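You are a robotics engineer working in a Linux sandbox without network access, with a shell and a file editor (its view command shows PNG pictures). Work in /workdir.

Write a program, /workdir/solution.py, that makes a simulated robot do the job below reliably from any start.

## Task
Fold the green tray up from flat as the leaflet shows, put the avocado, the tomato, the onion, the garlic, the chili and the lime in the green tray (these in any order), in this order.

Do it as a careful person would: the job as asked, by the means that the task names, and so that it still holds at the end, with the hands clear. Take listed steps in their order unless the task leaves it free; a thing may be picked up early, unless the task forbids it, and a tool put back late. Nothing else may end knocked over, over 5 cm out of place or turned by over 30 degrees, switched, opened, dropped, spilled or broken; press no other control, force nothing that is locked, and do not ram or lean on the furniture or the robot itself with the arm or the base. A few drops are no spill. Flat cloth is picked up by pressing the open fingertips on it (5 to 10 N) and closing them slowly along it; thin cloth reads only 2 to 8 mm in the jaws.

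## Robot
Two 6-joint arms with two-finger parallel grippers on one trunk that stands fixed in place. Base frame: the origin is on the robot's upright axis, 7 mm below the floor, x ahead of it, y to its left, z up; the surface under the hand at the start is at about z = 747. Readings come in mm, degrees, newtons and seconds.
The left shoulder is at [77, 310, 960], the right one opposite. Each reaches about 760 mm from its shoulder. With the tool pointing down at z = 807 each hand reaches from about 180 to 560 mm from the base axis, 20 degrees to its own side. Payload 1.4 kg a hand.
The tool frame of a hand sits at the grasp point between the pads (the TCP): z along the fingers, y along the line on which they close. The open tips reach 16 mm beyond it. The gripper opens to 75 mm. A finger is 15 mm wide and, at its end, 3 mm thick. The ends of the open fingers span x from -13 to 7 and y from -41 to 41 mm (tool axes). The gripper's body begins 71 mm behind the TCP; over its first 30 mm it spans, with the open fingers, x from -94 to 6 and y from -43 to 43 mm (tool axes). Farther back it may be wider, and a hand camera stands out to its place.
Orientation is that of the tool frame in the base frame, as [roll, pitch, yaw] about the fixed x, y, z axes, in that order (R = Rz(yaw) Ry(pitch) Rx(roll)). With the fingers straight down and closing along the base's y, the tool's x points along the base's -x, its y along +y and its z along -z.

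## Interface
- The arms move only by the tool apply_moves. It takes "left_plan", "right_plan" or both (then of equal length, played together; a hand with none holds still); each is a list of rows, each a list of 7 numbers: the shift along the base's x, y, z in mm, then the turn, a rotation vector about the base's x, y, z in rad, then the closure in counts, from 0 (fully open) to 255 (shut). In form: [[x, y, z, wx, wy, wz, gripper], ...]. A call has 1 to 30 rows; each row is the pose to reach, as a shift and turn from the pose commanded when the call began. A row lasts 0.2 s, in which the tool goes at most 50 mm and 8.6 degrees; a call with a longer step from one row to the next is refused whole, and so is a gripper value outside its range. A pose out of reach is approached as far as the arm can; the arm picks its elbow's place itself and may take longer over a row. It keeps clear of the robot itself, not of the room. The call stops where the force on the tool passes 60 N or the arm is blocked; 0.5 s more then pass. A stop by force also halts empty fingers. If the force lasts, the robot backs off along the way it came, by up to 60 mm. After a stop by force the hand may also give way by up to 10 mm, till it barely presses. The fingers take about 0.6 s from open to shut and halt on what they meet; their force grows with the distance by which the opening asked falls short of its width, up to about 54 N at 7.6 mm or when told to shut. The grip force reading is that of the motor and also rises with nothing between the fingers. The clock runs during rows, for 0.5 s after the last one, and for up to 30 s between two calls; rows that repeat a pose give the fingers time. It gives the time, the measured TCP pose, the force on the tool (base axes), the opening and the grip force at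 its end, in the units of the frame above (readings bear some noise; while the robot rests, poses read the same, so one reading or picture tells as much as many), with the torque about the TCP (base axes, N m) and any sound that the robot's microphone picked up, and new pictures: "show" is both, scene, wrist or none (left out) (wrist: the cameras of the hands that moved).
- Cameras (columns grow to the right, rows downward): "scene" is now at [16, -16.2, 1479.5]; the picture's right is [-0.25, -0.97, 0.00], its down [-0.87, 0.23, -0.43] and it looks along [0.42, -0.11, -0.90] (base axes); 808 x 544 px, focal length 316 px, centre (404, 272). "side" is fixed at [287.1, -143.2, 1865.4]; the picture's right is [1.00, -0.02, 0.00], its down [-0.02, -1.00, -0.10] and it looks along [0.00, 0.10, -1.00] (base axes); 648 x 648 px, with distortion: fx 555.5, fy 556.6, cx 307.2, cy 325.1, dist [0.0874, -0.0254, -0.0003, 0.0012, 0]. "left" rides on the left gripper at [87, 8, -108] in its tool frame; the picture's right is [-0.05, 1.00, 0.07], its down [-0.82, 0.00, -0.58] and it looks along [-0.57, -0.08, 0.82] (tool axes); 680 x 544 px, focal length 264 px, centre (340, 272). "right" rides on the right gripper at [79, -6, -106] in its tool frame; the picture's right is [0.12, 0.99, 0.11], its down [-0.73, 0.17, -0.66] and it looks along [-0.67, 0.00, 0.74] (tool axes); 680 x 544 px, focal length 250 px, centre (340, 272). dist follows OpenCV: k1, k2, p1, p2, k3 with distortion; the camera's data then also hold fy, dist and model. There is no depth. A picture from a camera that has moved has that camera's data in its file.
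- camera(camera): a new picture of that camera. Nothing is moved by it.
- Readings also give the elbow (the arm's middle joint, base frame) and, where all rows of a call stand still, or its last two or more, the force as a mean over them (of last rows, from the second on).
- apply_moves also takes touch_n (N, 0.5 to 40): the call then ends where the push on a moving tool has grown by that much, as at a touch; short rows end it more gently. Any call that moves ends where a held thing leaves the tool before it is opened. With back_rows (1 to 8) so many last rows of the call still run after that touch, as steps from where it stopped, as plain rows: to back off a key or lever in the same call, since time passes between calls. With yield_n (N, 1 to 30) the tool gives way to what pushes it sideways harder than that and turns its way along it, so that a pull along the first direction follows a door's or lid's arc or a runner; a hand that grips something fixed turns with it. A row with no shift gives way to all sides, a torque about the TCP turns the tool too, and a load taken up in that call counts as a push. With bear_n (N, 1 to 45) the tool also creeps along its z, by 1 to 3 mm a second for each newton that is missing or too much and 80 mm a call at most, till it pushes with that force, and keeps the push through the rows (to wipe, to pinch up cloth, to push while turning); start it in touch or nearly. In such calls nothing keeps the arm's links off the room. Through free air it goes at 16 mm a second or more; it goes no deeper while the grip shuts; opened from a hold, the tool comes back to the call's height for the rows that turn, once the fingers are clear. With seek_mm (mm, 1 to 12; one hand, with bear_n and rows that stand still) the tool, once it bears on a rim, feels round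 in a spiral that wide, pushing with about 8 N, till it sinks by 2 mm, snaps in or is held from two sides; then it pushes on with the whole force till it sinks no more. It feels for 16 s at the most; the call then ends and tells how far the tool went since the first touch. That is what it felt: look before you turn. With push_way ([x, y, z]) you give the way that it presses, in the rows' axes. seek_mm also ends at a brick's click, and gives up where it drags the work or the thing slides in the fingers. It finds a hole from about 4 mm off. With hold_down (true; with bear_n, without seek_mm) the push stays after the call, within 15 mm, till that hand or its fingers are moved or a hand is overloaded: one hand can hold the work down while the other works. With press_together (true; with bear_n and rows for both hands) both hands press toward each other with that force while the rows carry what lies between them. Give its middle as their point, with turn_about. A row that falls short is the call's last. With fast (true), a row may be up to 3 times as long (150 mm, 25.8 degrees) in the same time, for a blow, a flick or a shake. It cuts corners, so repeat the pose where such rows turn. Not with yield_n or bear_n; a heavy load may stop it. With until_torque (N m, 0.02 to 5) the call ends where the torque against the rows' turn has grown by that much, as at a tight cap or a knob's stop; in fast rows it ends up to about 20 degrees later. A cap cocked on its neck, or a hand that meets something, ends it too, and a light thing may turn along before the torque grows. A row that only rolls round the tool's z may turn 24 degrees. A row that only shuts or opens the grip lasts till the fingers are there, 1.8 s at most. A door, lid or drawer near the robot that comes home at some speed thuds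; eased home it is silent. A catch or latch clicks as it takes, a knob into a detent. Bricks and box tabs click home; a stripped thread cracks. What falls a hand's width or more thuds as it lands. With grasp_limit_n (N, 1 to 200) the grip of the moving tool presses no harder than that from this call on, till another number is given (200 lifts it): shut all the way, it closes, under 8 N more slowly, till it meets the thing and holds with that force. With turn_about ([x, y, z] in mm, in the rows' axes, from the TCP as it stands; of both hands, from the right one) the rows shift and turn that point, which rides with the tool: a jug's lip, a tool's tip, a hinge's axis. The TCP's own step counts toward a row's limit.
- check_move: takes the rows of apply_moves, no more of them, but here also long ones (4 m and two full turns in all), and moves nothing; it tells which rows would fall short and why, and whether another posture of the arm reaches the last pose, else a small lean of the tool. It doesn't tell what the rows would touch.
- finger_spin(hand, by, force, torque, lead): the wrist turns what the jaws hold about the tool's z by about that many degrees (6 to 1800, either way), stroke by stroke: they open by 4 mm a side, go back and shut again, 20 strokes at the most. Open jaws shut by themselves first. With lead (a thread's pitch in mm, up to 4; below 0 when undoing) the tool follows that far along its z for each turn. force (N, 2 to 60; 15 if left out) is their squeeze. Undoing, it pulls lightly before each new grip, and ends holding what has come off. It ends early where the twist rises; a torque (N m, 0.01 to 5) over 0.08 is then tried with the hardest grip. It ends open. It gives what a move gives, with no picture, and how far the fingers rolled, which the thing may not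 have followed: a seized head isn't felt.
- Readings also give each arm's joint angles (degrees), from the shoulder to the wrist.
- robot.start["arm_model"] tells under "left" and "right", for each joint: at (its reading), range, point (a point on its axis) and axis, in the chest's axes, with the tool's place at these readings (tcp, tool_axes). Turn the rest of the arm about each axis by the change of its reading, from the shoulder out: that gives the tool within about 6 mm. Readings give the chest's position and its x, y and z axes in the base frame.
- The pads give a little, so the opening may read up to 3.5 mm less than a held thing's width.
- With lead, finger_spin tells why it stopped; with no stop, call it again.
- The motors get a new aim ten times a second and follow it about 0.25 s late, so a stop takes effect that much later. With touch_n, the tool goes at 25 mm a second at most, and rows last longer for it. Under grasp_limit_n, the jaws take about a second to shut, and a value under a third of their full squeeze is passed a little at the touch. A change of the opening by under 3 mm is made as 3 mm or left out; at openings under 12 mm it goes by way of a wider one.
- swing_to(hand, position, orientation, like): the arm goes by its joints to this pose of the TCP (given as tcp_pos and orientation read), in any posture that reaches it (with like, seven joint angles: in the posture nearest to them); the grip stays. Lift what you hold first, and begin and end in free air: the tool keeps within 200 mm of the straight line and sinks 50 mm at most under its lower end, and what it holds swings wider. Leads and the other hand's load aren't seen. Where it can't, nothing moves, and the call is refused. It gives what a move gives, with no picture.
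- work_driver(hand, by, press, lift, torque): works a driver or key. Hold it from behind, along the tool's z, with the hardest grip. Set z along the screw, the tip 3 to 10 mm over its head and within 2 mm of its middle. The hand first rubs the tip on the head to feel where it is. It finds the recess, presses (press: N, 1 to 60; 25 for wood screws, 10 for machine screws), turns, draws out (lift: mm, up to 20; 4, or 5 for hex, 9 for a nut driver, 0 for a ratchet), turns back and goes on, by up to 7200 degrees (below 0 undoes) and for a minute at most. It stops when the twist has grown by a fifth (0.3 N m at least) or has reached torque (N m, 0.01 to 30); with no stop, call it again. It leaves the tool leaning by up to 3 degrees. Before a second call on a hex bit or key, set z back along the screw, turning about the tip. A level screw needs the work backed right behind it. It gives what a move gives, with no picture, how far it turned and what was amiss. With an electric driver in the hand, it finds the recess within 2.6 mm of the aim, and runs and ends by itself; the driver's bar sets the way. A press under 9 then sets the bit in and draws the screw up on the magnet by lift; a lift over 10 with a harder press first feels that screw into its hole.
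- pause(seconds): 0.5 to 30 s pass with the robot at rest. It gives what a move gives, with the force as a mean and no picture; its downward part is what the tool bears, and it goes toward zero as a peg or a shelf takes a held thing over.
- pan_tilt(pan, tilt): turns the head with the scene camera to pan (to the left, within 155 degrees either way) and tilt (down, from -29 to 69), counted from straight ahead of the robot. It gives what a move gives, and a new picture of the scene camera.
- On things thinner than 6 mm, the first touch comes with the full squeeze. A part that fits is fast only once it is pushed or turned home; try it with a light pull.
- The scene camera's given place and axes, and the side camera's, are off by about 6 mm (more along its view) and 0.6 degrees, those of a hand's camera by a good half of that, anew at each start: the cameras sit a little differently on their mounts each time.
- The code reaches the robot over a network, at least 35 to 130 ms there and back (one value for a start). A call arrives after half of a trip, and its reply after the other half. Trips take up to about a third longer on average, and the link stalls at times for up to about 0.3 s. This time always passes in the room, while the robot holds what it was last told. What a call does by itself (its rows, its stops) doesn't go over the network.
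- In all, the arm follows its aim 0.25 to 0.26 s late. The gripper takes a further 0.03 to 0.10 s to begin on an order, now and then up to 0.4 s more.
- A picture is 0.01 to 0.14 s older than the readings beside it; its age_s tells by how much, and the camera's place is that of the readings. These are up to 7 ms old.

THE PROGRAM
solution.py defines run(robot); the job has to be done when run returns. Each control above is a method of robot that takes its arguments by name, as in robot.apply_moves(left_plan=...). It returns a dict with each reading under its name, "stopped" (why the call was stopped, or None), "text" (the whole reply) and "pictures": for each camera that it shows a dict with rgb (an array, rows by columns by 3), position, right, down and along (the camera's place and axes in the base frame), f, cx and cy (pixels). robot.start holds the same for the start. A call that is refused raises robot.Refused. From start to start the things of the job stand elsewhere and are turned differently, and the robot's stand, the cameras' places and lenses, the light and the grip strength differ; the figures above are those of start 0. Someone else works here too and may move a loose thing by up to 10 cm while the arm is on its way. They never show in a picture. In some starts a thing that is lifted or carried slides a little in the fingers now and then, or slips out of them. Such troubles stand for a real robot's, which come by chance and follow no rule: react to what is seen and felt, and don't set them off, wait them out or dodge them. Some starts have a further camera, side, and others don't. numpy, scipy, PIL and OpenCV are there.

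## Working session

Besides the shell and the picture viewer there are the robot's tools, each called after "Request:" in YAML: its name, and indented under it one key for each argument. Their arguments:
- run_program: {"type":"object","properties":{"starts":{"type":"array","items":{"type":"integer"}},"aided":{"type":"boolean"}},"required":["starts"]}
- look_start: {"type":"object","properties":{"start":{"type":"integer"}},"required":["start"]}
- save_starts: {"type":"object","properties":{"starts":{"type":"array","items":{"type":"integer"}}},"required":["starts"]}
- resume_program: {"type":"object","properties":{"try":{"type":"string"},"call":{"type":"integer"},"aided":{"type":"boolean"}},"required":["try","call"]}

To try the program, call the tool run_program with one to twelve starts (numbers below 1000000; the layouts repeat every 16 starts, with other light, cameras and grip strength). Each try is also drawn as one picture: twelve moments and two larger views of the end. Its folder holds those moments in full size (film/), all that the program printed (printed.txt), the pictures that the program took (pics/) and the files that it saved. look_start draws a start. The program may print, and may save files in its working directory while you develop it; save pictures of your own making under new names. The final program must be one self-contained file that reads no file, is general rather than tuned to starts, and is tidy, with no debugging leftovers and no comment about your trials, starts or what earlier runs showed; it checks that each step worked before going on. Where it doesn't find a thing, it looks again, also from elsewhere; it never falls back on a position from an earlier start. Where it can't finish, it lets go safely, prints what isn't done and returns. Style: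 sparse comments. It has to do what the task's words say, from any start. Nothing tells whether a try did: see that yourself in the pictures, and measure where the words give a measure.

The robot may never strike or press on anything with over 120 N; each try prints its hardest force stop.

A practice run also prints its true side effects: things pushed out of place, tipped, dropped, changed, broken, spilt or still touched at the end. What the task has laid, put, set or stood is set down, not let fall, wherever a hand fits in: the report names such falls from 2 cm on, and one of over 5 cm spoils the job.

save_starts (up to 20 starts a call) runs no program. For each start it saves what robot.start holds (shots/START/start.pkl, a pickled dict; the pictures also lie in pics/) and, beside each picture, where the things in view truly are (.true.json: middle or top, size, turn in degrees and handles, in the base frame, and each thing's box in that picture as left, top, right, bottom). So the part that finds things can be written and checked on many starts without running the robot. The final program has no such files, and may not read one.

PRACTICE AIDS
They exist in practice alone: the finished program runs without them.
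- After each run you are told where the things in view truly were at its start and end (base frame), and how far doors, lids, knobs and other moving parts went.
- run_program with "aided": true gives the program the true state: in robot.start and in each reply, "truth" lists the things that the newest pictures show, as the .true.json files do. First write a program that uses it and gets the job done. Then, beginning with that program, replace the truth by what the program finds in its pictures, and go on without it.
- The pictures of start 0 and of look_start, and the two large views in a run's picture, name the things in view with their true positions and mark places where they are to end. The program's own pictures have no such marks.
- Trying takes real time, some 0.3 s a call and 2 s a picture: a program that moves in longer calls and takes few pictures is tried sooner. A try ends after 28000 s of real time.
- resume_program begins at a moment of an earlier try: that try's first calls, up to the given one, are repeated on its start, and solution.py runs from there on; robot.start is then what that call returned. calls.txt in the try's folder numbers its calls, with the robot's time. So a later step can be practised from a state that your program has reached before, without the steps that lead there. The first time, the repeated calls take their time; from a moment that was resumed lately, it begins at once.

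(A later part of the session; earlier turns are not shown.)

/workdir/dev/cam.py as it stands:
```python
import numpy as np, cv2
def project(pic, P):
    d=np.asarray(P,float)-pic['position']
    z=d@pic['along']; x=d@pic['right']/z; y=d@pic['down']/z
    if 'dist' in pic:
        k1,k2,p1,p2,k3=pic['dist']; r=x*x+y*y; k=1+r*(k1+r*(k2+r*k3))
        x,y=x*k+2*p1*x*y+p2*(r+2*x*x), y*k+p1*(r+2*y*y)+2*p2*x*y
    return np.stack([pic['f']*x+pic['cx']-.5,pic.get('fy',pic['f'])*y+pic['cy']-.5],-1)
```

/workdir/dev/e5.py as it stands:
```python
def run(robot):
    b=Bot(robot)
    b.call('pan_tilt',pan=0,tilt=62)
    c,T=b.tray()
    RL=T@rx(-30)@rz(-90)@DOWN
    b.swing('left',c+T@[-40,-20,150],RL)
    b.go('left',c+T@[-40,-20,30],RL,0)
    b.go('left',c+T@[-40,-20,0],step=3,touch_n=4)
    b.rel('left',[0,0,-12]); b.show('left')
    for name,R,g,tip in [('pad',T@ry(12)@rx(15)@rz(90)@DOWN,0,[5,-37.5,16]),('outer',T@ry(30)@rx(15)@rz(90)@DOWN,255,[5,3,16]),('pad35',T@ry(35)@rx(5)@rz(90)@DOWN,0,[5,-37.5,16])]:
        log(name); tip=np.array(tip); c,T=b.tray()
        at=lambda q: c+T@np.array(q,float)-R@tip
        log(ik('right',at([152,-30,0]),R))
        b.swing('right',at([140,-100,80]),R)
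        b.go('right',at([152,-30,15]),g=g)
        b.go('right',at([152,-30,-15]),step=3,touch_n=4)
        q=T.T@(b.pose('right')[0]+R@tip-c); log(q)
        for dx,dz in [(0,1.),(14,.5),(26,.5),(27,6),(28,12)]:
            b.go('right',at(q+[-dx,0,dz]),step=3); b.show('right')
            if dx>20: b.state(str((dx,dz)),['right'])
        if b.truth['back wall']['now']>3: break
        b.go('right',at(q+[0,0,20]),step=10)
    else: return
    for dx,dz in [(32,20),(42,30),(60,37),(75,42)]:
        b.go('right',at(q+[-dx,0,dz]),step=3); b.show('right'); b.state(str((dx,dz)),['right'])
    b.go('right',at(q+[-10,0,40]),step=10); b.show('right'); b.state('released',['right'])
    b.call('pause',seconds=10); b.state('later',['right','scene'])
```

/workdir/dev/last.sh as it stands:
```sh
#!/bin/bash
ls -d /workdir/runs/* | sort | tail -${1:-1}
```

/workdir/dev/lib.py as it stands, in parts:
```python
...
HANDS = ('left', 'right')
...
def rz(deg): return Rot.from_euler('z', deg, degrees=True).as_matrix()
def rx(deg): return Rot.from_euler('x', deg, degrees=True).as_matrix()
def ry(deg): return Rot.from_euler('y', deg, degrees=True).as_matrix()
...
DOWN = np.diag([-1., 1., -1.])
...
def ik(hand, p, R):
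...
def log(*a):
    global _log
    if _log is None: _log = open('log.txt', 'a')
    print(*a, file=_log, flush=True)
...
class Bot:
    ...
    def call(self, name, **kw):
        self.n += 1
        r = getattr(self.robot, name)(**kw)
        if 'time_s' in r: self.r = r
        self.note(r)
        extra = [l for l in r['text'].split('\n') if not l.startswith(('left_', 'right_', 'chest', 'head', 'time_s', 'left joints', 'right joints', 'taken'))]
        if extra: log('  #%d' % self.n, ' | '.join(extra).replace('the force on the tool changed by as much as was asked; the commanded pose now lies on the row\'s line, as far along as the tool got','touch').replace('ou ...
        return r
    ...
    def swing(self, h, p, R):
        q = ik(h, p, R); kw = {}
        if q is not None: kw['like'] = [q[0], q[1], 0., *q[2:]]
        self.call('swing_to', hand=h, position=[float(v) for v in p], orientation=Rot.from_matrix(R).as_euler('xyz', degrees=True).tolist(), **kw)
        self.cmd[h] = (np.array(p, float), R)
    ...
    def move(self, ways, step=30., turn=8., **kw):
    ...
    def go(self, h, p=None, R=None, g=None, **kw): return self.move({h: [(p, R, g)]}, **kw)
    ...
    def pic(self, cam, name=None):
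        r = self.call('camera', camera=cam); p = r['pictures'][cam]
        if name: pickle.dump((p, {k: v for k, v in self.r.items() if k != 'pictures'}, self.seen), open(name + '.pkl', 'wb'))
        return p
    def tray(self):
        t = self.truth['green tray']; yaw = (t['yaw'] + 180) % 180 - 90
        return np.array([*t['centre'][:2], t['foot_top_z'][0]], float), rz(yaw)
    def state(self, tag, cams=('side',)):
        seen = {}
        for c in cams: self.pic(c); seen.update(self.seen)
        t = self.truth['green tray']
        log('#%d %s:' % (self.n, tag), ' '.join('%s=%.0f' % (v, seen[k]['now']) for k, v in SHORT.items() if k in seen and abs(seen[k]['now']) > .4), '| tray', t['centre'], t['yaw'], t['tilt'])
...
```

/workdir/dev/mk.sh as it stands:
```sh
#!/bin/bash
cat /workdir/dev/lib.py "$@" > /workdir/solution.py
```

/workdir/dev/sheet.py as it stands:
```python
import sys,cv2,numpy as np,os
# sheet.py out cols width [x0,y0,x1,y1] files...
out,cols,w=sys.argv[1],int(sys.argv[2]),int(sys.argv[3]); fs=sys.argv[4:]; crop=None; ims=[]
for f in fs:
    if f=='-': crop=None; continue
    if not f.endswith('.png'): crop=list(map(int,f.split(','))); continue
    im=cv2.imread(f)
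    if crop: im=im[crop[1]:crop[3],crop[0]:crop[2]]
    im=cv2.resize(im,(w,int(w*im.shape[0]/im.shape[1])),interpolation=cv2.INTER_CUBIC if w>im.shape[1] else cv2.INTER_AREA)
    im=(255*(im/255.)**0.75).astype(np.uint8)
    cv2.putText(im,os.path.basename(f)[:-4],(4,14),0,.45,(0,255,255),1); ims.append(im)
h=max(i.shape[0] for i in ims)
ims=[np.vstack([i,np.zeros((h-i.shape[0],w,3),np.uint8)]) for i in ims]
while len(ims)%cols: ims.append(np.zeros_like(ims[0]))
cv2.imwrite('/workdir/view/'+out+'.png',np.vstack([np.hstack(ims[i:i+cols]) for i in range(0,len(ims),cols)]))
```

Request:
run_program:
  starts: [15]
  aided: true

```text
start 15: the program crashed; ended at 7 s after 6 calls; force stops 0; side effects: kit tray is still touched; picture: runs/008_start15/film.png
truly, at the start (base frame, mm): green tray middle [415.0, 62.0, 745.0], turned -89.0 degrees; avocado middle [569.0, 375.0, 771.0], turned -21.0 degrees; green tray inside top [419.0, 62.0, 747.0], turned -89.0 degrees; tomato middle [578.0, -247.0, 766.0], turned -123.0 degrees; onion middle [697.0, -250.0, 773.0], turned 178.0 degrees; garlic middle [438.0, -262.0, 765.0], turned 50.0 degrees; chili middle [428.0, 408.0, 754.0], turned 21.0 degrees; lime middle [435.0, 533.0, 767.0], turned 8.0 degrees; green tray right inner wall middle [418.0, -157.0, 745.0], turned to 0.0 degrees (shut 90.0, open 0.0); green tray left front ear middle [301.0, 230.0, 745.0], turned to 0.0 degrees (shut 90.0, open 0.0); green tray left inner wall middle [412.0, 282.0, 745.0], turned to 0.0 degrees (shut 90.0, open 0.0); green tray right front ear middle [306.0, -108.0, 745.0], turned to 0.0 degrees (shut 90.0, open 0.0); green tray right wall top middle [418.0, -128.0, 745.0], turned to 0.0 degrees (shut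 90.0, open 0.0); green tray left wall top middle [413.0, 252.0, 745.0], turned to 0.0 degrees (shut 90.0, open 0.0); green tray right outer wall middle [417.0, -98.0, 745.0], turned to 0.0 degrees (shut 90.0, open 0.0); green tray left outer wall middle [413.0, 222.0, 745.0], turned to 0.0 degrees (shut 90.0, open 0.0)
truly, at the end (base frame, mm): green tray middle [415.0, 62.0, 745.0], turned -89.0 degrees; avocado middle [569.0, 375.0, 771.0], turned -21.0 degrees; green tray inside top [419.0, 62.0, 747.0], turned -89.0 degrees; tomato middle [578.0, -247.0, 766.0], turned -123.0 degrees; onion middle [697.0, -250.0, 773.0], turned 178.0 degrees; garlic middle [438.0, -262.0, 765.0], turned 50.0 degrees; chili middle [428.0, 408.0, 754.0], turned 21.0 degrees; lime middle [435.0, 533.0, 767.0], turned 8.0 degrees; green tray front wall middle [302.0, 61.0, 745.0], turned to 0.0 degrees (shut 90.0, open 0.0); green tray right outer wall middle [417.0, -98.0, 745.0], turned to 0.0 degrees (shut 90.0, open 0.0); green tray back wall middle [528.0, 64.0, 745.0], turned to -0.0 degrees (shut 90.0, open 0.0); green tray right front ear middle [306.0, -108.0, 745.0], turned to 0.0 degrees (shut 90.0, open 0.0); green tray right wall top middle [418.0, -128.0, 745.0], turned to -0.0 degrees (shut 90.0, open 0.0); green tray left outer wall middle [413.0, 222.0, 745.0], turned to 0.0 degrees (shut 90.0, open 0.0); green tray left front ear middle [301.0, 230.0, 745.0], turned to 0.0 degrees (shut 90.0, open 0.0); green tray right inner wall middle [418.0, -157.0, 745.0], turned to -0.0 degrees (shut 90.0, open 0.0)
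truly, parts that move: green tray right inner wall turns from 90 (shut) to 0 (open) degrees: 0 at the start, 0 to 0 on the way, -0 at the end; green tray left front ear turns from 90 (shut) to 0 (open) degrees: 0 at the start, 0 to 0 on the way, 0 at the end; green tray left inner wall turns from 90 (shut) to 0 (open) degrees: 0 at the start, 0 to 0 on the way, 0 at the end; green tray right front ear turns from 90 (shut) to 0 (open) degrees: 0 at the start, 0 to 0 on the way, 0 at the end; green tray right wall top turns from 90 (shut) to 0 (open) degrees: 0 at the start, 0 to 0 on the way, -0 at the end; green tray left wall top turns from 90 (shut) to 0 (open) degrees: 0 at the start, 0 to 0 on the way, 0 at the end; green tray right outer wall turns from 90 (shut) to 0 (open) degrees: 0 at the start, 0 to 0 on the way, 0 at the end; green tray left outer wall turns from 90 (shut) to 0 (open) degrees: 0 at the start, 0 to 0 on the way, 0 at the end
Traceback (most recent call last):
  File "solution.py", line 144, in run
    b.swing('right',at([140,-100,80]),R)
    ~~~~~~~^^^^^^^^^^^^^^^^^^^^^^^^^^^^^
  File "solution.py", line 75, in swing
    self.call('swing_to', hand=h, position=[float(v) for v in p], orientation=Rot.from_matrix(R).as_euler('xyz', degrees=True).tolist(), **kw)
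    ~~~~~~~~~^^^^^^^^^^^^^^^^^^^^^^^^^^^^^^^^^^^^^^^^^^^^^^^^^^^^^^^^^^^^^^^^^^^^^^^^^^^^^^^^^^^^^^^^^^^^^^^^^^^^^^^^^^^^^^^^^^^^^^^^^^^^^^^^^
  File "solution.py", line 63, in call
    r = getattr(self.robot, name)(**kw)
Refused: it found no way there; nothing moved
```

```bash
cd /workdir; cat $(dev/last.sh)/log.txt
```

```text
  #4 stopped in row 5 (left hand): touch
   #5  left at [373.9  39.3 762.2] cmd-meas [ 1.5  2.  -9. ] rot [ 0.6 -0.7  0. ] F [-4.8  6.5 25.1] w 75.0
pad
None
```

```bash
cd /workdir/dev && sed -i 's/\[-40,-20,/[-40,-70,/g; s/\[152,-30,/[152,-80,/g; s/rx(15)/rx(28)/g; s/ry(12)/ry(8)/; s/ry(30)/ry(22)/; s/ry(35)@rx(5)/ry(22)@rx(28)/; s/\[140,-100,80\]/[100,-130,60]/' e5.py && python3 -c "
from lib import *
c=np.array([370,-15,747.]);T=rz(5)
for R,tip in [(T@ry(8)@rx(28)@rz(90)@DOWN,[5,-37.5,16]),(T@ry(22)@rx(28)@rz(90)@DOWN,[5,3,16]),(T@ry(22)@rx(28)@rz(90)@DOWN,[5,-37.5,16])]:
    print(ik('right',c+T@[152,-80,0]-R@tip,R))
print(ik('left',c+T@[-40,-70,16],T@rx(-30)@rz(-90)@DOWN))
"; ./mk.sh e5.py
```

```text
[ 20.9  61.5  60.1  57.7  61.  -71.9]
None
None
[ 51.6  44.6  96.3  13.4  74.  -29.7]
```

Request:
run_program:
  starts: [0]
  aided: true

```text
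start 0: the program crashed; ended at 1 s after 2 calls; force stops 0; side effects: none; picture: runs/009_start0/film.png
truly, at the start (base frame, mm): green tray middle [370.0, -15.0, 748.0], turned -85.0 degrees; avocado middle [597.0, 242.0, 775.0], turned 74.0 degrees; green tray inside top [374.0, -14.0, 750.0], turned -85.0 degrees; tomato middle [350.0, -342.0, 767.0], turned -90.0 degrees; onion middle [455.0, -477.0, 772.0], turned -125.0 degrees; garlic middle [223.0, -307.0, 768.0], turned -151.0 degrees; chili middle [387.0, 342.0, 758.0], turned -102.0 degrees; lime middle [492.0, 311.0, 770.0], turned 25.0 degrees; green tray right front ear middle [272.0, -192.0, 748.0], turned to 0.0 degrees (shut 90.0, open 0.0); green tray right outer wall middle [383.0, -174.0, 748.0], turned to 0.0 degrees (shut 90.0, open 0.0); green tray right wall top middle [385.0, -204.0, 748.0], turned to 0.0 degrees (shut 90.0, open 0.0); green tray front wall middle [257.0, -24.0, 748.0], turned to 0.0 degrees (shut 90.0, open 0.0); green tray right inner wall middle [388.0, -233.0, 748.0], turned to 0.0 degrees (shut 90.0, open 0.0); green tray left inner wall middle [352.0, 204.0, 748.0], turned to 0.0 degrees (shut 90.0, open 0.0); green tray right back ear middle [495.0, -174.0, 748.0], turned to 0.0 degrees (shut 90.0, open 0.0); green tray left wall top middle [354.0, 175.0, 748.0], turned to 0.0 degrees (shut 90.0, open 0.0)
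truly, at the end (base frame, mm): green tray middle [370.0, -15.0, 748.0], turned -85.0 degrees; avocado middle [597.0, 242.0, 775.0], turned 74.0 degrees; green tray inside top [374.0, -14.0, 750.0], turned -85.0 degrees; tomato middle [350.0, -342.0, 767.0], turned -90.0 degrees; onion middle [455.0, -477.0, 772.0], turned -125.0 degrees; garlic middle [223.0, -307.0, 768.0], turned -151.0 degrees; chili middle [387.0, 342.0, 758.0], turned -102.0 degrees; lime middle [492.0, 311.0, 770.0], turned 25.0 degrees; green tray right front ear middle [272.0, -192.0, 748.0], turned to 0.0 degrees (shut 90.0, open 0.0); green tray right outer wall middle [383.0, -174.0, 748.0], turned to 0.0 degrees (shut 90.0, open 0.0); green tray right wall top middle [385.0, -204.0, 748.0], turned to 0.0 degrees (shut 90.0, open 0.0); green tray front wall middle [257.0, -24.0, 748.0], turned to 0.0 degrees (shut 90.0, open 0.0); green tray right inner wall middle [388.0, -233.0, 748.0], turned to 0.0 degrees (shut 90.0, open 0.0); green tray left inner wall middle [352.0, 204.0, 748.0], turned to 0.0 degrees (shut 90.0, open 0.0); green tray right back ear middle [495.0, -174.0, 748.0], turned to 0.0 degrees (shut 90.0, open 0.0); green tray left wall top middle [354.0, 175.0, 748.0], turned to 0.0 degrees (shut 90.0, open 0.0)
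truly, parts that move: green tray right front ear turns from 90 (shut) to 0 (open) degrees: 0 at the start, 0 to 0 on the way, 0 at the end; green tray right outer wall turns from 90 (shut) to 0 (open) degrees: 0 at the start, 0 to 0 on the way, 0 at the end; green tray right wall top turns from 90 (shut) to 0 (open) degrees: 0 at the start, 0 to 0 on the way, 0 at the end; green tray front wall turns from 90 (shut) to 0 (open) degrees: 0 at the start, 0 to 0 on the way, 0 at the end; green tray right inner wall turns from 90 (shut) to 0 (open) degrees: 0 at the start, 0 to 0 on the way, 0 at the end; green tray left inner wall turns from 90 (shut) to 0 (open) degrees: 0 at the start, 0 to 0 on the way, 0 at the end; green tray right back ear turns from 90 (shut) to 0 (open) degrees: 0 at the start, 0 to 0 on the way, 0 at the end; green tray left wall top turns from 90 (shut) to 0 (open) degrees: 0 at the start, 0 to 0 on the way, 0 at the end
Traceback (most recent call last):
  File "solution.py", line 136, in run
    b.swing('left',c+T@[-40,-70,150],RL)
    ~~~~~~~^^^^^^^^^^^^^^^^^^^^^^^^^^^^^
  File "solution.py", line 75, in swing
    self.call('swing_to', hand=h, position=[float(v) for v in p], orientation=Rot.from_matrix(R).as_euler('xyz', degrees=True).tolist(), **kw)
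    ~~~~~~~~~^^^^^^^^^^^^^^^^^^^^^^^^^^^^^^^^^^^^^^^^^^^^^^^^^^^^^^^^^^^^^^^^^^^^^^^^^^^^^^^^^^^^^^^^^^^^^^^^^^^^^^^^^^^^^^^^^^^^^^^^^^^^^^^^^
  File "solution.py", line 63, in call
    r = getattr(self.robot, name)(**kw)
Refused: it found no way there; nothing moved
```

```bash
cd /workdir; cat $(dev/last.sh)/log.txt
```

```text
cat: /workdir/runs/009_start0/log.txt: No such file or directory
```

```bash
cd /workdir/dev && cat >> lib.py <<'EOF'
    def park(self, hands=HANDS):
        self.move({h: [([300, 480 if h == 'left' else -480, 960], DOWN)] for h in hands}, step=45)
EOF
python3 - <<'EOF'
s=open('e5.py').read()
s=s.replace("    c,T=b.tray()\n    RL","    b.park(); c,T=b.tray()\n    RL")
s=s.replace("('outer',T@ry(22)@rx(28)@rz(90)@DOWN,255,[5,3,16]),('pad35',T@ry(22)@rx(28)@rz(90)@DOWN,0,[5,-37.5,16])","('pad14',T@ry(14)@rx(28)@rz(90)@DOWN,0,[5,-37.5,16])")
open('e5.py','w').write(s)
EOF
./mk.sh e5.py
```

```text
(no output)
```

Request:
run_program:
  starts: [0]
  aided: true

```text
start 0: the program crashed; ended at 8 s after 7 calls; force stops 0; side effects: kit tray is still touched; picture: runs/010_start0/film.png
truly, at the start (base frame, mm): green tray middle [370.0, -15.0, 748.0], turned -85.0 degrees; avocado middle [597.0, 242.0, 775.0], turned 74.0 degrees; green tray inside top [374.0, -14.0, 750.0], turned -85.0 degrees; tomato middle [350.0, -342.0, 767.0], turned -90.0 degrees; onion middle [455.0, -477.0, 772.0], turned -125.0 degrees; garlic middle [223.0, -307.0, 768.0], turned -151.0 degrees; chili middle [387.0, 342.0, 758.0], turned -102.0 degrees; lime middle [492.0, 311.0, 770.0], turned 25.0 degrees; green tray right front ear middle [272.0, -192.0, 748.0], turned to 0.0 degrees (shut 90.0, open 0.0); green tray right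 outer wall middle [383.0, -174.0, 748.0], turned to 0.0 degrees (shut 90.0, open 0.0); green tray right wall top middle [385.0, -204.0, 748.0], turned to 0.0 degrees (shut 90.0, open 0.0); green tray front wall middle [257.0, -24.0, 748.0], turned to 0.0 degrees (shut 90.0, open 0.0); green tray right inner wall middle [388.0, -233.0, 748.0], turned to 0.0 degrees (shut 90.0, open 0.0); green tray left inner wall middle [352.0, 204.0, 748.0], turned to 0.0 degrees (shut 90.0, open 0.0); green tray right back ear middle [495.0, -174.0, 748.0], turned to 0.0 degrees (shut 90.0, open 0.0); green tray left wall top middle [354.0, 175.0, 748.0], turned to 0.0 degrees (shut 90.0, open 0.0)
truly, at the end (base frame, mm): green tray middle [370.0, -15.0, 748.0], turned -85.0 degrees; avocado middle [597.0, 242.0, 775.0], turned 74.0 degrees; green tray inside top [374.0, -14.0, 750.0], turned -85.0 degrees; tomato middle [350.0, -342.0, 767.0], turned -90.0 degrees; onion middle [455.0, -477.0, 772.0], turned -125.0 degrees; garlic middle [223.0, -307.0, 768.0], turned -151.0 degrees; chili middle [387.0, 342.0, 758.0], turned -102.0 degrees; lime middle [492.0, 311.0, 770.0], turned 25.0 degrees; green tray front wall middle [257.0, -24.0, 748.0], turned to 0.0 degrees (shut 90.0, open 0.0); green tray right outer wall middle [383.0, -174.0, 748.0], turned to 0.0 degrees (shut 90.0, open 0.0); green tray right front ear middle [272.0, -192.0, 748.0], turned to 0.0 degrees (shut 90.0, open 0.0); green tray right wall top middle [385.0, -204.0, 748.0], turned to 0.0 degrees (shut 90.0, open 0.0); green tray back wall middle [482.0, -5.0, 748.0], turned to 0.0 degrees (shut 90.0, open 0.0); green tray right inner wall middle [388.0, -233.0, 748.0], turned to -0.0 degrees (shut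 90.0, open 0.0); green tray right back ear middle [495.0, -174.0, 748.0], turned to 0.0 degrees (shut 90.0, open 0.0); green tray left outer wall middle [357.0, 145.0, 748.0], turned to 0.0 degrees (shut 90.0, open 0.0)
truly, parts that move: green tray right front ear turns from 90 (shut) to 0 (open) degrees: 0 at the start, 0 to 0 on the way, 0 at the end; green tray right outer wall turns from 90 (shut) to 0 (open) degrees: 0 at the start, 0 to 0 on the way, 0 at the end; green tray right wall top turns from 90 (shut) to 0 (open) degrees: 0 at the start, 0 to 0 on the way, 0 at the end; green tray front wall turns from 90 (shut) to 0 (open) degrees: 0 at the start, 0 to 0 on the way, 0 at the end; green tray right inner wall turns from 90 (shut) to 0 (open) degrees: 0 at the start, 0 to 0 on the way, -0 at the end; green tray left inner wall turns from 90 (shut) to 0 (open) degrees: 0 at the start, 0 to 0 on the way, 0 at the end; green tray right back ear turns from 90 (shut) to 0 (open) degrees: 0 at the start, 0 to 0 on the way, 0 at the end; green tray left wall top turns from 90 (shut) to 0 (open) degrees: 0 at the start, 0 to 0 on the way, 0 at the end
Traceback (most recent call last):
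  File "solution.py", line 146, in run
    b.swing('right',at([100,-130,60]),R)
    ~~~~~~~^^^^^^^^^^^^^^^^^^^^^^^^^^^^^
  File "solution.py", line 75, in swing
    self.call('swing_to', hand=h, position=[float(v) for v in p], orientation=Rot.from_matrix(R).as_euler('xyz', degrees=True).tolist(), **kw)
    ~~~~~~~~~^^^^^^^^^^^^^^^^^^^^^^^^^^^^^^^^^^^^^^^^^^^^^^^^^^^^^^^^^^^^^^^^^^^^^^^^^^^^^^^^^^^^^^^^^^^^^^^^^^^^^^^^^^^^^^^^^^^^^^^^^^^^^^^^^
  File "solution.py", line 63, in call
    r = getattr(self.robot, name)(**kw)
Refused: it found no way there; nothing moved
```

```bash
cd /workdir; cat $(dev/last.sh)/log.txt
```

```text
  #5 stopped in row 2 (left hand): touch
   #6  left at [336.1 -88.9 775. ] cmd-meas [  0.2   0.7 -10. ] rot [-0.1  0.1 -0.2] F [-5.1  7.1 22. ] w 74.5
pad
[ 20.9  61.5  60.1  57.7  61.  -71.9]
```

```bash
cd /workdir/dev && python3 - <<'EOF'
s=open('e5.py').read()
i=s.index("    b.call('pan_tilt'"); j=s.index("    for name,R")
s=s[:i]+"    b.state('go',['scene'])\n"+s[j:]
s=s.replace("b.swing('right',at([100,-130,60]),R)","b.go('right',at([140,-160,70]),R)")
open('e5.py','w').write(s)
EOF
./mk.sh e5.py
```

```text
(no output)
```

Request:
resume_program:
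  try: "010_start0"
  call: 6
  aided: true

```text
start 0: the program crashed; ended at 8 s after 1 calls; force stops 0; side effects: kit tray is still touched; picture: runs/011_start0/film.png
truly, at the start (base frame, mm): green tray middle [370.0, -15.0, 748.0], turned -85.0 degrees; avocado middle [597.0, 242.0, 775.0], turned 74.0 degrees; green tray inside top [374.0, -14.0, 750.0], turned -85.0 degrees; tomato middle [350.0, -342.0, 767.0], turned -90.0 degrees; onion middle [455.0, -477.0, 772.0], turned -125.0 degrees; garlic middle [223.0, -307.0, 768.0], turned -151.0 degrees; chili middle [387.0, 342.0, 758.0], turned -102.0 degrees; lime middle [492.0, 311.0, 770.0], turned 25.0 degrees; green tray right front ear middle [272.0, -192.0, 748.0], turned to 0.0 degrees (shut 90.0, open 0.0); green tray right outer wall middle [383.0, -174.0, 748.0], turned to 0.0 degrees (shut 90.0, open 0.0); green tray right wall top middle [385.0, -204.0, 748.0], turned to 0.0 degrees (shut 90.0, open 0.0); green tray front wall middle [257.0, -24.0, 748.0], turned to 0.0 degrees (shut 90.0, open 0.0); green tray right inner wall middle [388.0, -233.0, 748.0], turned to 0.0 degrees (shut 90.0, open 0.0); green tray left inner wall middle [352.0, 204.0, 748.0], turned to 0.0 degrees (shut 90.0, open 0.0); green tray right back ear middle [495.0, -174.0, 748.0], turned to 0.0 degrees (shut 90.0, open 0.0); green tray left wall top middle [354.0, 175.0, 748.0], turned to 0.0 degrees (shut 90.0, open 0.0)
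truly, at the end (base frame, mm): green tray middle [370.0, -15.0, 748.0], turned -85.0 degrees; avocado middle [597.0, 242.0, 775.0], turned 74.0 degrees; green tray inside top [374.0, -14.0, 750.0], turned -85.0 degrees; tomato middle [350.0, -342.0, 767.0], turned -90.0 degrees; onion middle [455.0, -477.0, 772.0], turned -125.0 degrees; garlic middle [223.0, -307.0, 768.0], turned -151.0 degrees; chili middle [387.0, 342.0, 758.0], turned -102.0 degrees; lime middle [492.0, 311.0, 770.0], turned 25.0 degrees; green tray front wall middle [257.0, -24.0, 748.0], turned to 0.0 degrees (shut 90.0, open 0.0); green tray right outer wall middle [383.0, -174.0, 748.0], turned to 0.0 degrees (shut 90.0, open 0.0); green tray right front ear middle [272.0, -192.0, 748.0], turned to 0.0 degrees (shut 90.0, open 0.0); green tray right wall top middle [385.0, -204.0, 748.0], turned to 0.0 degrees (shut 90.0, open 0.0); green tray back wall middle [482.0, -5.0, 748.0], turned to 0.0 degrees (shut 90.0, open 0.0); green tray right inner wall middle [388.0, -233.0, 748.0], turned to -0.0 degrees (shut 90.0, open 0.0); green tray right back ear middle [495.0, -174.0, 748.0], turned to 0.0 degrees (shut 90.0, open 0.0); green tray left outer wall middle [357.0, 145.0, 748.0], turned to 0.0 degrees (shut 90.0, open 0.0)
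truly, parts that move: green tray right front ear turns from 90 (shut) to 0 (open) degrees: 0 at the start, 0 to 0 on the way, 0 at the end; green tray right outer wall turns from 90 (shut) to 0 (open) degrees: 0 at the start, 0 to 0 on the way, 0 at the end; green tray right wall top turns from 90 (shut) to 0 (open) degrees: 0 at the start, 0 to 0 on the way, 0 at the end; green tray front wall turns from 90 (shut) to 0 (open) degrees: 0 at the start, 0 to 0 on the way, 0 at the end; green tray right inner wall turns from 90 (shut) to 0 (open) degrees: 0 at the start, 0 to 0 on the way, -0 at the end; green tray left inner wall turns from 90 (shut) to 0 (open) degrees: 0 at the start, 0 to 0 on the way, 0 at the end; green tray right back ear turns from 90 (shut) to 0 (open) degrees: 0 at the start, 0 to 0 on the way, 0 at the end; green tray left wall top turns from 90 (shut) to 0 (open) degrees: 0 at the start, 0 to 0 on the way, 0 at the end
Traceback (most recent call last):
  File "solution.py", line 136, in run
    for name,R,g,tip in [('pad',T@ry(8)@rx(28)@rz(90)@DOWN,0,[5,-37.5,16]),('pad14',T@ry(14)@rx(28)@rz(90)@DOWN,0,[5,-37.5,16])]:
                                ^
UnboundLocalError: cannot access local variable 'T' where it is not associated with a value
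```

```bash
cd /workdir; cat $(dev/last.sh)/log.txt
```

```text
#1 go:  | tray [370.0, -15.0, 748.0] -85.0 0
```

```bash
cd /workdir/dev && sed -i "s/b.state('go',\['scene'\])/b.state('go',['scene']); c,T=b.tray()/" e5.py && cat > dry.py <<'EOF'
"""Dry run of solution.py against an ideal robot: catches typos and reach problems before a real try."""
import sys,pickle,json,glob,os,runpy,numpy as np
from scipy.spatial.transform import Rotation as Rot
st=int(sys.argv[1]); s=pickle.load(open(f'/workdir/shots/{st}/start.pkl','rb'))
d={}
for f in glob.glob(f'/workdir/shots/{st}/pics/*.true.json'):
    for t in json.load(open(f))['things']: d[t['name']]=t
for n in ['front wall','back wall']+[a+b for a in('left ','right ') for b in('front ear','back ear','outer wall','wall top','inner wall')]: d.setdefault('green tray '+n,{'name':'green tray '+n,'now':0.})
s['truth']=list(d.values())
class R:
    class Refused(Exception): pass
    start=s
    def __init__(s_): s_.r=dict(s,text='')
    def __getattr__(s_,n):
        def f(**k):
            r=s_.r=dict(s_.r)
            if n=='swing_to': r[k['hand']+'_tcp_pos']=k['position']; r[k['hand']+'_orientation']=k['orientation']
            if n=='apply_moves':
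                for h in('left','right'):
                    if h+'_plan' in k:
                        w=k[h+'_plan'][-1]; r[h+'_tcp_pos']=list(np.add(r[h+'_tcp_pos'],w[:3]))
                        r[h+'_orientation']=list((Rot.from_rotvec(w[3:6])*Rot.from_euler('xyz',r[h+'_orientation'],degrees=True)).as_euler('xyz',degrees=True))
            return r
        return f
os.makedirs('/tmp/dry',exist_ok=True); os.chdir('/tmp/dry'); open('log.txt','w').close()
runpy.run_path('/workdir/solution.py')['run'](R())
print('dry ok;',[l.strip() for l in open('log.txt') if '!!' in l])
EOF
./mk.sh e5.py; python3 dry.py 0
```

```text
dry ok; []
```

Request:
resume_program:
  try: "010_start0"
  call: 6
  aided: true

```text
start 0: the program ran to its end; ended at 34 s after 25 calls; force stops 0; side effects: kit tray is still touched; picture: runs/012_start0/film.png
truly, at the start (base frame, mm): green tray middle [370.0, -15.0, 748.0], turned -85.0 degrees; avocado middle [597.0, 242.0, 775.0], turned 74.0 degrees; green tray inside top [374.0, -14.0, 750.0], turned -85.0 degrees; tomato middle [350.0, -342.0, 767.0], turned -90.0 degrees; onion middle [455.0, -477.0, 772.0], turned -125.0 degrees; garlic middle [223.0, -307.0, 768.0], turned -151.0 degrees; chili middle [387.0, 342.0, 758.0], turned -102.0 degrees; lime middle [492.0, 311.0, 770.0], turned 25.0 degrees; green tray right front ear middle [272.0, -192.0, 748.0], turned to 0.0 degrees (shut 90.0, open 0.0); green tray right outer wall middle [383.0, -174.0, 748.0], turned to 0.0 degrees (shut 90.0, open 0.0); green tray right wall top middle [385.0, -204.0, 748.0], turned to 0.0 degrees (shut 90.0, open 0.0); green tray front wall middle [257.0, -24.0, 748.0], turned to 0.0 degrees (shut 90.0, open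 0.0); green tray right inner wall middle [388.0, -233.0, 748.0], turned to 0.0 degrees (shut 90.0, open 0.0); green tray left inner wall middle [352.0, 204.0, 748.0], turned to 0.0 degrees (shut 90.0, open 0.0); green tray right back ear middle [495.0, -174.0, 748.0], turned to 0.0 degrees (shut 90.0, open 0.0); green tray left wall top middle [354.0, 175.0, 748.0], turned to 0.0 degrees (shut 90.0, open 0.0)
truly, at the end (base frame, mm): green tray middle [370.0, -15.0, 748.0], turned -85.0 degrees; avocado middle [597.0, 242.0, 775.0], turned 74.0 degrees; green tray inside top [374.0, -14.0, 750.0], turned -85.0 degrees; tomato middle [350.0, -342.0, 767.0], turned -90.0 degrees; onion middle [455.0, -477.0, 772.0], turned -125.0 degrees; garlic middle [223.0, -307.0, 768.0], turned -151.0 degrees; chili middle [387.0, 342.0, 758.0], turned -102.0 degrees; lime middle [492.0, 311.0, 770.0], turned 25.0 degrees; green tray back wall middle [482.0, -5.0, 748.0], turned to 0.0 degrees (shut 90.0, open 0.0); green tray front wall middle [257.0, -24.0, 748.0], turned to -0.0 degrees (shut 90.0, open 0.0); green tray right back ear middle [495.0, -174.0, 748.0], turned to -0.0 degrees (shut 90.0, open 0.0); green tray right outer wall middle [383.0, -174.0, 748.0], turned to -0.0 degrees (shut 90.0, open 0.0); green tray right front ear middle [272.0, -192.0, 748.0], turned to -0.0 degrees (shut 90.0, open 0.0); green tray right wall top middle [385.0, -204.0, 748.0], turned to 0.0 degrees (shut 90.0, open 0.0); leaflet middle [654.0, -95.0, 880.0], turned -89.0 degrees; green tray right inner wall middle [388.0, -233.0, 748.0], turned to 0.0 degrees (shut 90.0, open 0.0)
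truly, parts that move: green tray right front ear turns from 90 (shut) to 0 (open) degrees: 0 at the start, 0 to 0 on the way, -0 at the end; green tray right outer wall turns from 90 (shut) to 0 (open) degrees: 0 at the start, 0 to 0 on the way, -0 at the end; green tray right wall top turns from 90 (shut) to 0 (open) degrees: 0 at the start, 0 to 0 on the way, 0 at the end; green tray front wall turns from 90 (shut) to 0 (open) degrees: 0 at the start, 0 to 0 on the way, -0 at the end; green tray right inner wall turns from 90 (shut) to 0 (open) degrees: 0 at the start, 0 to 0 on the way, 0 at the end; green tray left inner wall turns from 90 (shut) to 0 (open) degrees: 0 at the start, 0 to 0 on the way, 0 at the end; green tray right back ear turns from 90 (shut) to 0 (open) degrees: 0 at the start, 0 to 0 on the way, -0 at the end; green tray left wall top turns from 90 (shut) to 0 (open) degrees: 0 at the start, 0 to 0 on the way, 0 at the end
```

```bash
cd /workdir; cat $(dev/last.sh)/log.txt
```

```text
#1 go:  | tray [370.0, -15.0, 748.0] -85.0 0
pad
[ 20.9  61.5  60.1  57.7  61.  -71.9]
  #4 stopped in row 9 (right hand): touch
[152.6 -81.1  -3.1]
   #5  right at [495.6 -88.7 765.9] cmd-meas [-1.   0.1  0.5] rot [-0.1  0.   0.2] F [-2.2 -0.7  1. ] w 75.0
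   #6  right at [484.5 -90.  764.7] cmd-meas [-3.8  0.2  1.2] rot [-0.3  0.7 -0. ] F [2.6 0.3 0.3] w 75.0
   #7  right at [475.  -90.4 764.4] cmd-meas [-6.3 -0.5  1.5] rot [-0.4  1.4 -0.1] F [ 3.8 -0.1 -0.6] w 75.0
#8 (26, 0.5):  | tray [370.0, -15.0, 748.0] -85.0 0
   #9  right at [469.7 -90.9 769.1] cmd-meas [-2.  -0.1  2.3] rot [-0.1  0.4 -0.1] F [ 1.9  0.7 -0.2] w 75.0
#10 (27, 6):  | tray [370.0, -15.0, 748.0] -85.0 0
   #11  right at [469.9 -90.5 774.8] cmd-meas [-3.2 -0.5  2.6] rot [-0.2  0.7 -0.1] F [ 1.5 -0.1 -1.2] w 75.0
#12 (28, 12):  | tray [370.0, -15.0, 748.0] -85.0 0
pad14
[ 20.3  71.   41.4  73.1  59.4 -72.7]
  #16 stopped in row 3 (right hand): touch
[152.  -80.3  11.4]
   #17  right at [496.  -88.  784.2] cmd-meas [0.4 0.3 0.3] rot [-0.1  0.1 -0.1] F [ 1.3  0.6 -0.2] w 75.0
   #18  right at [482.3 -90.1 783.7] cmd-meas [0.2 1.2 0.3] rot [-0.1 -0.  -0.1] F [ 4.8  0.4 -1.2] w 75.0
   #19  right at [470.7 -90.1 784.4] cmd-meas [-0.2  0.1 -0.4] rot [-0.1 -0.  -0.1] F [ 5.2  1.4 -1. ] w 75.0
#20 (26, 0.5):  | tray [370.0, -15.0, 748.0] -85.0 0
   #21  right at [470.5 -90.6 789.2] cmd-meas [-1.   0.5  0.3] rot [-0.1  0.1 -0.1] F [-0.8  0.1 -1. ] w 75.0
#22 (27, 6):  | tray [370.0, -15.0, 748.0] -85.0 0
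   #23  right at [469.  -90.2 794.4] cmd-meas [-0.5  0.1  1.1] rot [-0.1  0.1 -0.1] F [ 1.4 -0.6  0.3] w 75.0
#24 (28, 12):  | tray [370.0, -15.0, 748.0] -85.0 0
```

```bash
cd /workdir/dev && python3 -c "
from lib import *
from cam import *
import json,glob
s=3
Y,X=np.meshgrid(np.arange(-270,270,1/s)+.5/s,np.arange(-160,160,1/s)+.5/s)
ims=[]
for i in [1,10,13,15,6,2,14]:
  for cam in ['side','scene']:
    if i in (6,2,14) and cam=='side': continue
    st=pickle.load(open(f'../shots/{i}/start.pkl','rb')); pic=st['pictures'][cam]
    t=[t for t in json.load(open(f'../shots/{i}/pics/000_{cam}.true.json'))['things'] if t['name']=='green tray'][0]
    T=rz((t['yaw']+180)%180-90); c=np.array([*t['centre'][:2],t['foot_top_z'][1]])
    uv=project(pic,c+X[...,None]*T[:,0]+Y[...,None]*T[:,1]).astype(np.float32)
    im=cv2.remap(pic['rgb'][...,0].astype(np.float32),uv,None,cv2.INTER_CUBIC)
    lo=np.median(im[300:600,500:1100]); hi=np.percentile(im,85)
    ims.append(np.clip((im-lo)/(hi-lo),-.3,1.1).astype(np.float32))
m=np.zeros(X.shape,np.float32); a,b=abs(X),abs(Y)
m[:]=1-(((a<140)&(b<130))|((a<138)&(a>89.5)&(b<208.5)&(a+b<330))|((a<86.5)&(b<186))|((a<83.5)&(b<245)))
m[(a>27)&(a<61)&(b>122)&(b<128)]=1
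acc=[]
for im in ims:
    W=np.eye(3,dtype=np.float32)
    try:
        for g in (61,21,7): cc,W=cv2.findTransformECC(m,im,W,cv2.MOTION_HOMOGRAPHY,(3,30,1e-5),None,g)
    except Exception as e: continue
    print(round(cc,3),end=' ')
    w=cv2.warpPerspective(im,W,m.shape[::-1],flags=cv2.INTER_LINEAR+cv2.WARP_INVERSE_MAP,borderValue=1)
    if cc>.9: acc+=[w,w[::-1],w[:,::-1],w[::-1,::-1]]
A=np.median(acc,0)[480:,810+300:]
A=cv2.resize(np.clip(A*170+70,0,255).astype(np.uint8),None,fx=2,fy=2); A=cv2.cvtColor(A,cv2.COLOR_GRAY2BGR)
for y in range(100,270,10):
    cv2.putText(A,str(y),((y-100)*6-10,10),0,.4,(0,0,255))
    for x in range(0,160,10): cv2.circle(A,((y-100)*6,x*6),1,(0,0,255),-1)
for x in range(10,160,10): cv2.putText(A,str(x),(0,x*6+4),0,.4,(0,0,255))
cv2.imwrite('../view/a.png',A)
"
```

```text
0.923 0.894 0.886 0.886 0.861 0.849 0.923 0.93 0.882 0.737 0.853 
```

View /workdir/view/a.png

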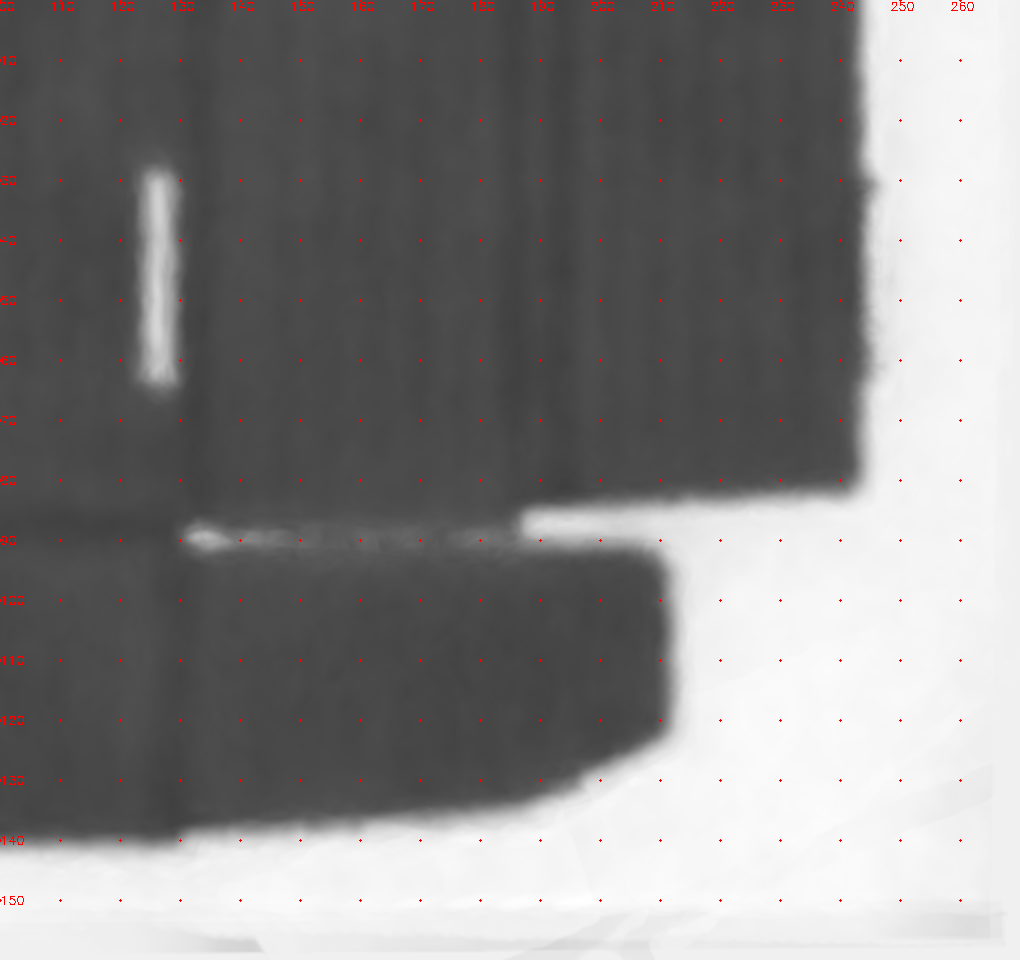

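```bash
cd /workdir/dev && cat > vis.py <<'EOF'
def project(pic, P, pose=None):
    c, R = pose or cam_pose(pic)
    d = (np.asarray(P, float) - c) @ R
    z = np.maximum(d[..., 2], 1e-3); x = d[..., 0] / z; y = d[..., 1] / z
    if 'dist' in pic:
        k1, k2, p1, p2, k3 = pic['dist']; r = x * x + y * y; k = 1 + r * (k1 + r * (k2 + r * k3))
        x, y = x * k + 2 * p1 * x * y + p2 * (r + 2 * x * x), y * k + p1 * (r + 2 * y * y) + 2 * p2 * x * y
    return np.stack([pic['f'] * x + pic['cx'] - .5, pic.get('fy', pic['f']) * y + pic['cy'] - .5], -1)
def cam_pose(pic): return np.array(pic['position'], float), Rot.from_matrix(np.column_stack([pic['right'], pic['down'], pic['along']])).as_matrix()
QUAD = [[(140, 0), (140, 130)], [(138.5, 131), (136.5, 160), (133.5, 188), (122.5, 210)], [(120, 211), (94, 211)], [(91, 206), (91, 188)],
        [(84.5, 188), (81.5, 243.5), (64, 243.5)], [(27, 243.5), (0, 243.5)],
        [(29, 123.5), (29, 129.5), (64, 129.5), (64, 123.5), (29, 123.5)]]
def outline(step=3.):
    P, N, K = [], [], []; k = 0
    for line in QUAD:
        for a, b in zip(line, line[1:]):
            a, b = np.array(a, float), np.array(b, float); L = np.linalg.norm(b - a); d = (b - a) / L; n = max(1, int(round(L / step)) - 1)
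            for t in (np.arange(n) + 1) / (n + 1):
                for s in ((1, 1), (1, -1), (-1, 1), (-1, -1)):
                    P.append([*((a + t * (b - a)) * s), 3.]); N.append([d[1] * s[0], -d[0] * s[1], 0]); K.append(k)
            k += 1
    return np.array(P), np.array(N), np.array(K)
def sample(im, uv):
    uv = np.asarray(uv, np.float32)
    return cv2.remap(im, uv.reshape(len(uv), -1, 2), None, cv2.INTER_LINEAR, borderMode=cv2.BORDER_REPLICATE).reshape(uv.shape[:-1] + im.shape[2:])
def greenness(pic, pose):
    rgb = cv2.GaussianBlur(pic['rgb'].astype(np.float32), (0, 0), .7)
    h, w = rgb.shape[:2]
    G = np.array([[x, y, 3.] for x in np.arange(-120, 121, 15) for y in np.arange(-200, 201, 15)])
    uv = project(pic, G, pose); uv = uv[(uv > 0).all(1) & (uv < [w, h]).all(1)]
    ratio = np.log((rgb[..., 1] + 4) / (rgb[..., 0] + 4))
    lead = np.percentile(sample(ratio, uv), 70)
    f = rgb[..., 1] - np.exp(lead - .42) * rgb[..., 0]
    return np.maximum(f / np.percentile(sample(f, uv), 70), -.15)
def track(pic, pose, model=None, reach=(40, 25, 14, 8, 5, 3, 3), sig=(15., 5.)):
    """pose: the camera in the tray frame"""
    P, N, K = model or outline()
    f = greenness(pic, pose); h, w = f.shape
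    c0, R0 = pose; x = np.zeros(6)
    def at(x): return c0 + x[:3], Rot.from_rotvec(np.radians(x[3:])).as_matrix() @ R0
    prior = np.diag([sig[0] ** -2] * 3 + [sig[1] ** -2] * 3)
    for r in reach:
        cur = at(x); uv = project(pic, P, cur)
        t = project(pic, P + .5 * np.cross([0, 0, 1.], N), cur) - uv
        n = np.stack([t[:, 1], -t[:, 0]], 1); n /= np.linalg.norm(n, axis=1, keepdims=True) + 1e-9
        n *= np.sign(np.sum(n * (project(pic, P + .5 * N, cur) - uv), 1))[:, None]
        s = np.arange(-r - 2, r + 2.1, .5)
        prof = sample(f, uv[:, None] + s[None, :, None] * n[:, None])
        drop = prof[:, :-8] - prof[:, 8:]; s = s[4:-4]
        score = drop * (prof[:, 8:] < .45) * (1 - .5 * (s / r) ** 2)
        k = score.argmax(1); i = np.arange(len(P))
        g = np.stack([np.maximum(prof[i, k + j] - prof[i, k + j + 1], 0) for j in range(8)], 1) ** 2
        hit = uv + (s[k] + g @ (np.arange(8) * .5 - 1.75) / (g.sum(1) + 1e-9))[:, None] * n
        ok = (score[i, k] > .3) & ((P - cur[0]) @ cur[1][:, 2] > 20) & (hit > 4).all(1) & (hit < [w - 5, h - 5]).all(1) & (uv > 0).all(1) & (uv < [w, h]).all(1)
        if ok.sum() < 12: return None
        res = lambda x: np.sum((project(pic, P[ok], at(x)) - hit[ok]) * n[ok], 1)
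        for it in range(5):
            e = res(x); J = np.stack([(res(x + d) - e) / .01 for d in np.eye(6) * .01], 1)
            sc = max(.5, r * (.5, .3, .2, .15, .15)[it]); W = 1 / (1 + (e / sc) ** 2) ** 2 / (3 * sc) ** 2
            H = J.T @ (J * W[:, None]) + prior
            x = x - np.linalg.solve(H, J.T @ (W * e) + prior @ x)
    e = res(x)
    return dict(pose=at(x), x=x, H=H, e=e, ok=ok, hit=hit, n=n, good=int((abs(e) < 1).sum()), rms=float(np.median(abs(e))))
EOF
cat > off.py <<'EOF'
from lib import *
import json,glob,os,sys
exec(open('/workdir/dev/vis.py').read())
def load(f):
    p={k:np.array(v) if isinstance(v,list) else v for k,v in json.load(open(f[:-4]+'.json')).items()}; p['rgb']=cv2.imread(f)[:,:,::-1].copy(); return p
def truth(i):
    d={}
    for f in glob.glob(f'/workdir/shots/{i}/pics/*.true.json'):
        for t in json.load(open(f))['things']: d[t['name']]=t
    return d
def trayof(t): return np.array([*t['centre'][:2],t['foot_top_z'][0]],float), rz((t['yaw']+180)%180-90)
def draw(pic,r,name=None):
    im=pic['rgb'][:,:,::-1].copy(); P=outline()[0]
    for (u,v),o in zip(project(pic,P,r['pose']),r['ok']):
        if abs(u)+abs(v)<3000: cv2.circle(im,(int(round(u)),int(round(v))),0,(0,0,255) if o else (255,0,0),-1)
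    if name: cv2.imwrite(name,im)
    return im
EOF
python3 -c "
from off import *
c,T=trayof(truth(0)['green tray'])
s=pickle.load(open('../shots/0/start.pkl','rb'))
p=np.array(s['right_tcp_pos']);R=Rot.from_euler('xyz',s['right_orientation'],degrees=True).as_matrix(); cc,Rc=cam_pose(s['pictures']['right'])
tp,tR=Rc.T@(p-cc),Rc.T@R
for f in sorted(glob.glob('../runs/012_start0/pics/*right.png'))+sorted(glob.glob('../runs/003_start0/pics/*right.png'))[1:]+sorted(glob.glob('../runs/002_start0/pics/*right.png'))[1:]:
    pic=load(f) if '000_' not in f else s['pictures']['right']; cc,Rc=cam_pose(pic); po=(T.T@(cc-c),T.T@Rc)
    r=track(pic,po)
    if not r: continue
    tip=tp+tR@[5,-37.5,16]
    print(f[8:],r['good'],'%.2f'%r['rms'],r['x'],'tip read',po[0]+po[1]@tip,'seen',r['pose'][0]+r['pose'][1]@tip)
    draw(pic,r,'/tmp/'+f[8:11]+os.path.basename(f))
"; python3 sheet.py a 3 450 $(ls /tmp/012*right.png | sed -n 2,4p) 190,150,520,370 $(ls /tmp/012*right.png | sed -n 2,4p)
```

```text
012_start0/pics/018_right.png 219 0.05 [ 8.8 -1.3 -0.8  1.2 -4.8  3.4] tip read [133.2 -81.1  -3.5] seen [140.7 -79.4   0.2]
012_start0/pics/020_right.png 220 0.10 [ 8.1 -0.4 -0.8  1.2 -4.6  3.5] tip read [127.9 -81.2   0.6] seen [134.5 -78.8   4.1]
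012_start0/pics/023_right.png 214 0.06 [ 8.3 -1.3 -1.2  1.2 -4.7  3.4] tip read [128.  -80.9   6.8] seen [135.  -79.3  10. ]
012_start0/pics/032_right.png 211 0.07 [ 8.  -1.3 -4.   1.6 -4.6  3.3] tip read [126.1 -80.8  12.3] seen [133.  -79.2  12.8]
012_start0/pics/035_right.png 215 0.09 [ 8.1 -0.7 -3.2  1.6 -4.8  3.4] tip read [126.  -81.1  17.2] seen [133.1 -78.8  18.6]
012_start0/pics/037_right.png 217 0.09 [ 8.3 -1.1 -3.4  1.6 -4.7  3.3] tip read [124.7 -80.7  22.4] seen [132.  -78.9  23.5]
003_start0/pics/011_right.png 324 0.06 [10.8 -1.9  1.7 -0.6 -6.3  3.1] tip read [  37.7 -253.    11.1] seen [  44.7 -253.6   14.8]
003_start0/pics/013_right.png 408 0.08 [ 9.7 -0.9  2.1 -0.1 -6.   3.1] tip read [  36.4 -192.7    9.4] seen [  41.8 -192.    14.5]
003_start0/pics/015_right.png 243 0.14 [ 5.5  1.1  2.9  1.  -2.7  4.2] tip read [  37.9 -204.3    9.7] seen [  43.5 -198.8   15.5]
002_start0/pics/002_right.png 344 0.13 [-13.5  -6.9  -0.6  -1.   -3.4   3.8] tip read [-112.1 -403.   243.3] seen [-115.9 -407.   247.8]
002_start0/pics/004_right.png 238 0.24 [-10.3  -2.5  -3.2   1.4  -2.9   4. ] tip read [-18.8 -83.6  48.3] seen [-20.5 -78.   48.1]
002_start0/pics/005_right.png 215 0.16 [-8.2 -4.3 -3.7  1.4 -2.8  4.1] tip read [-18.2 -81.8   2.7] seen [-18.  -77.9   1.9]
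```

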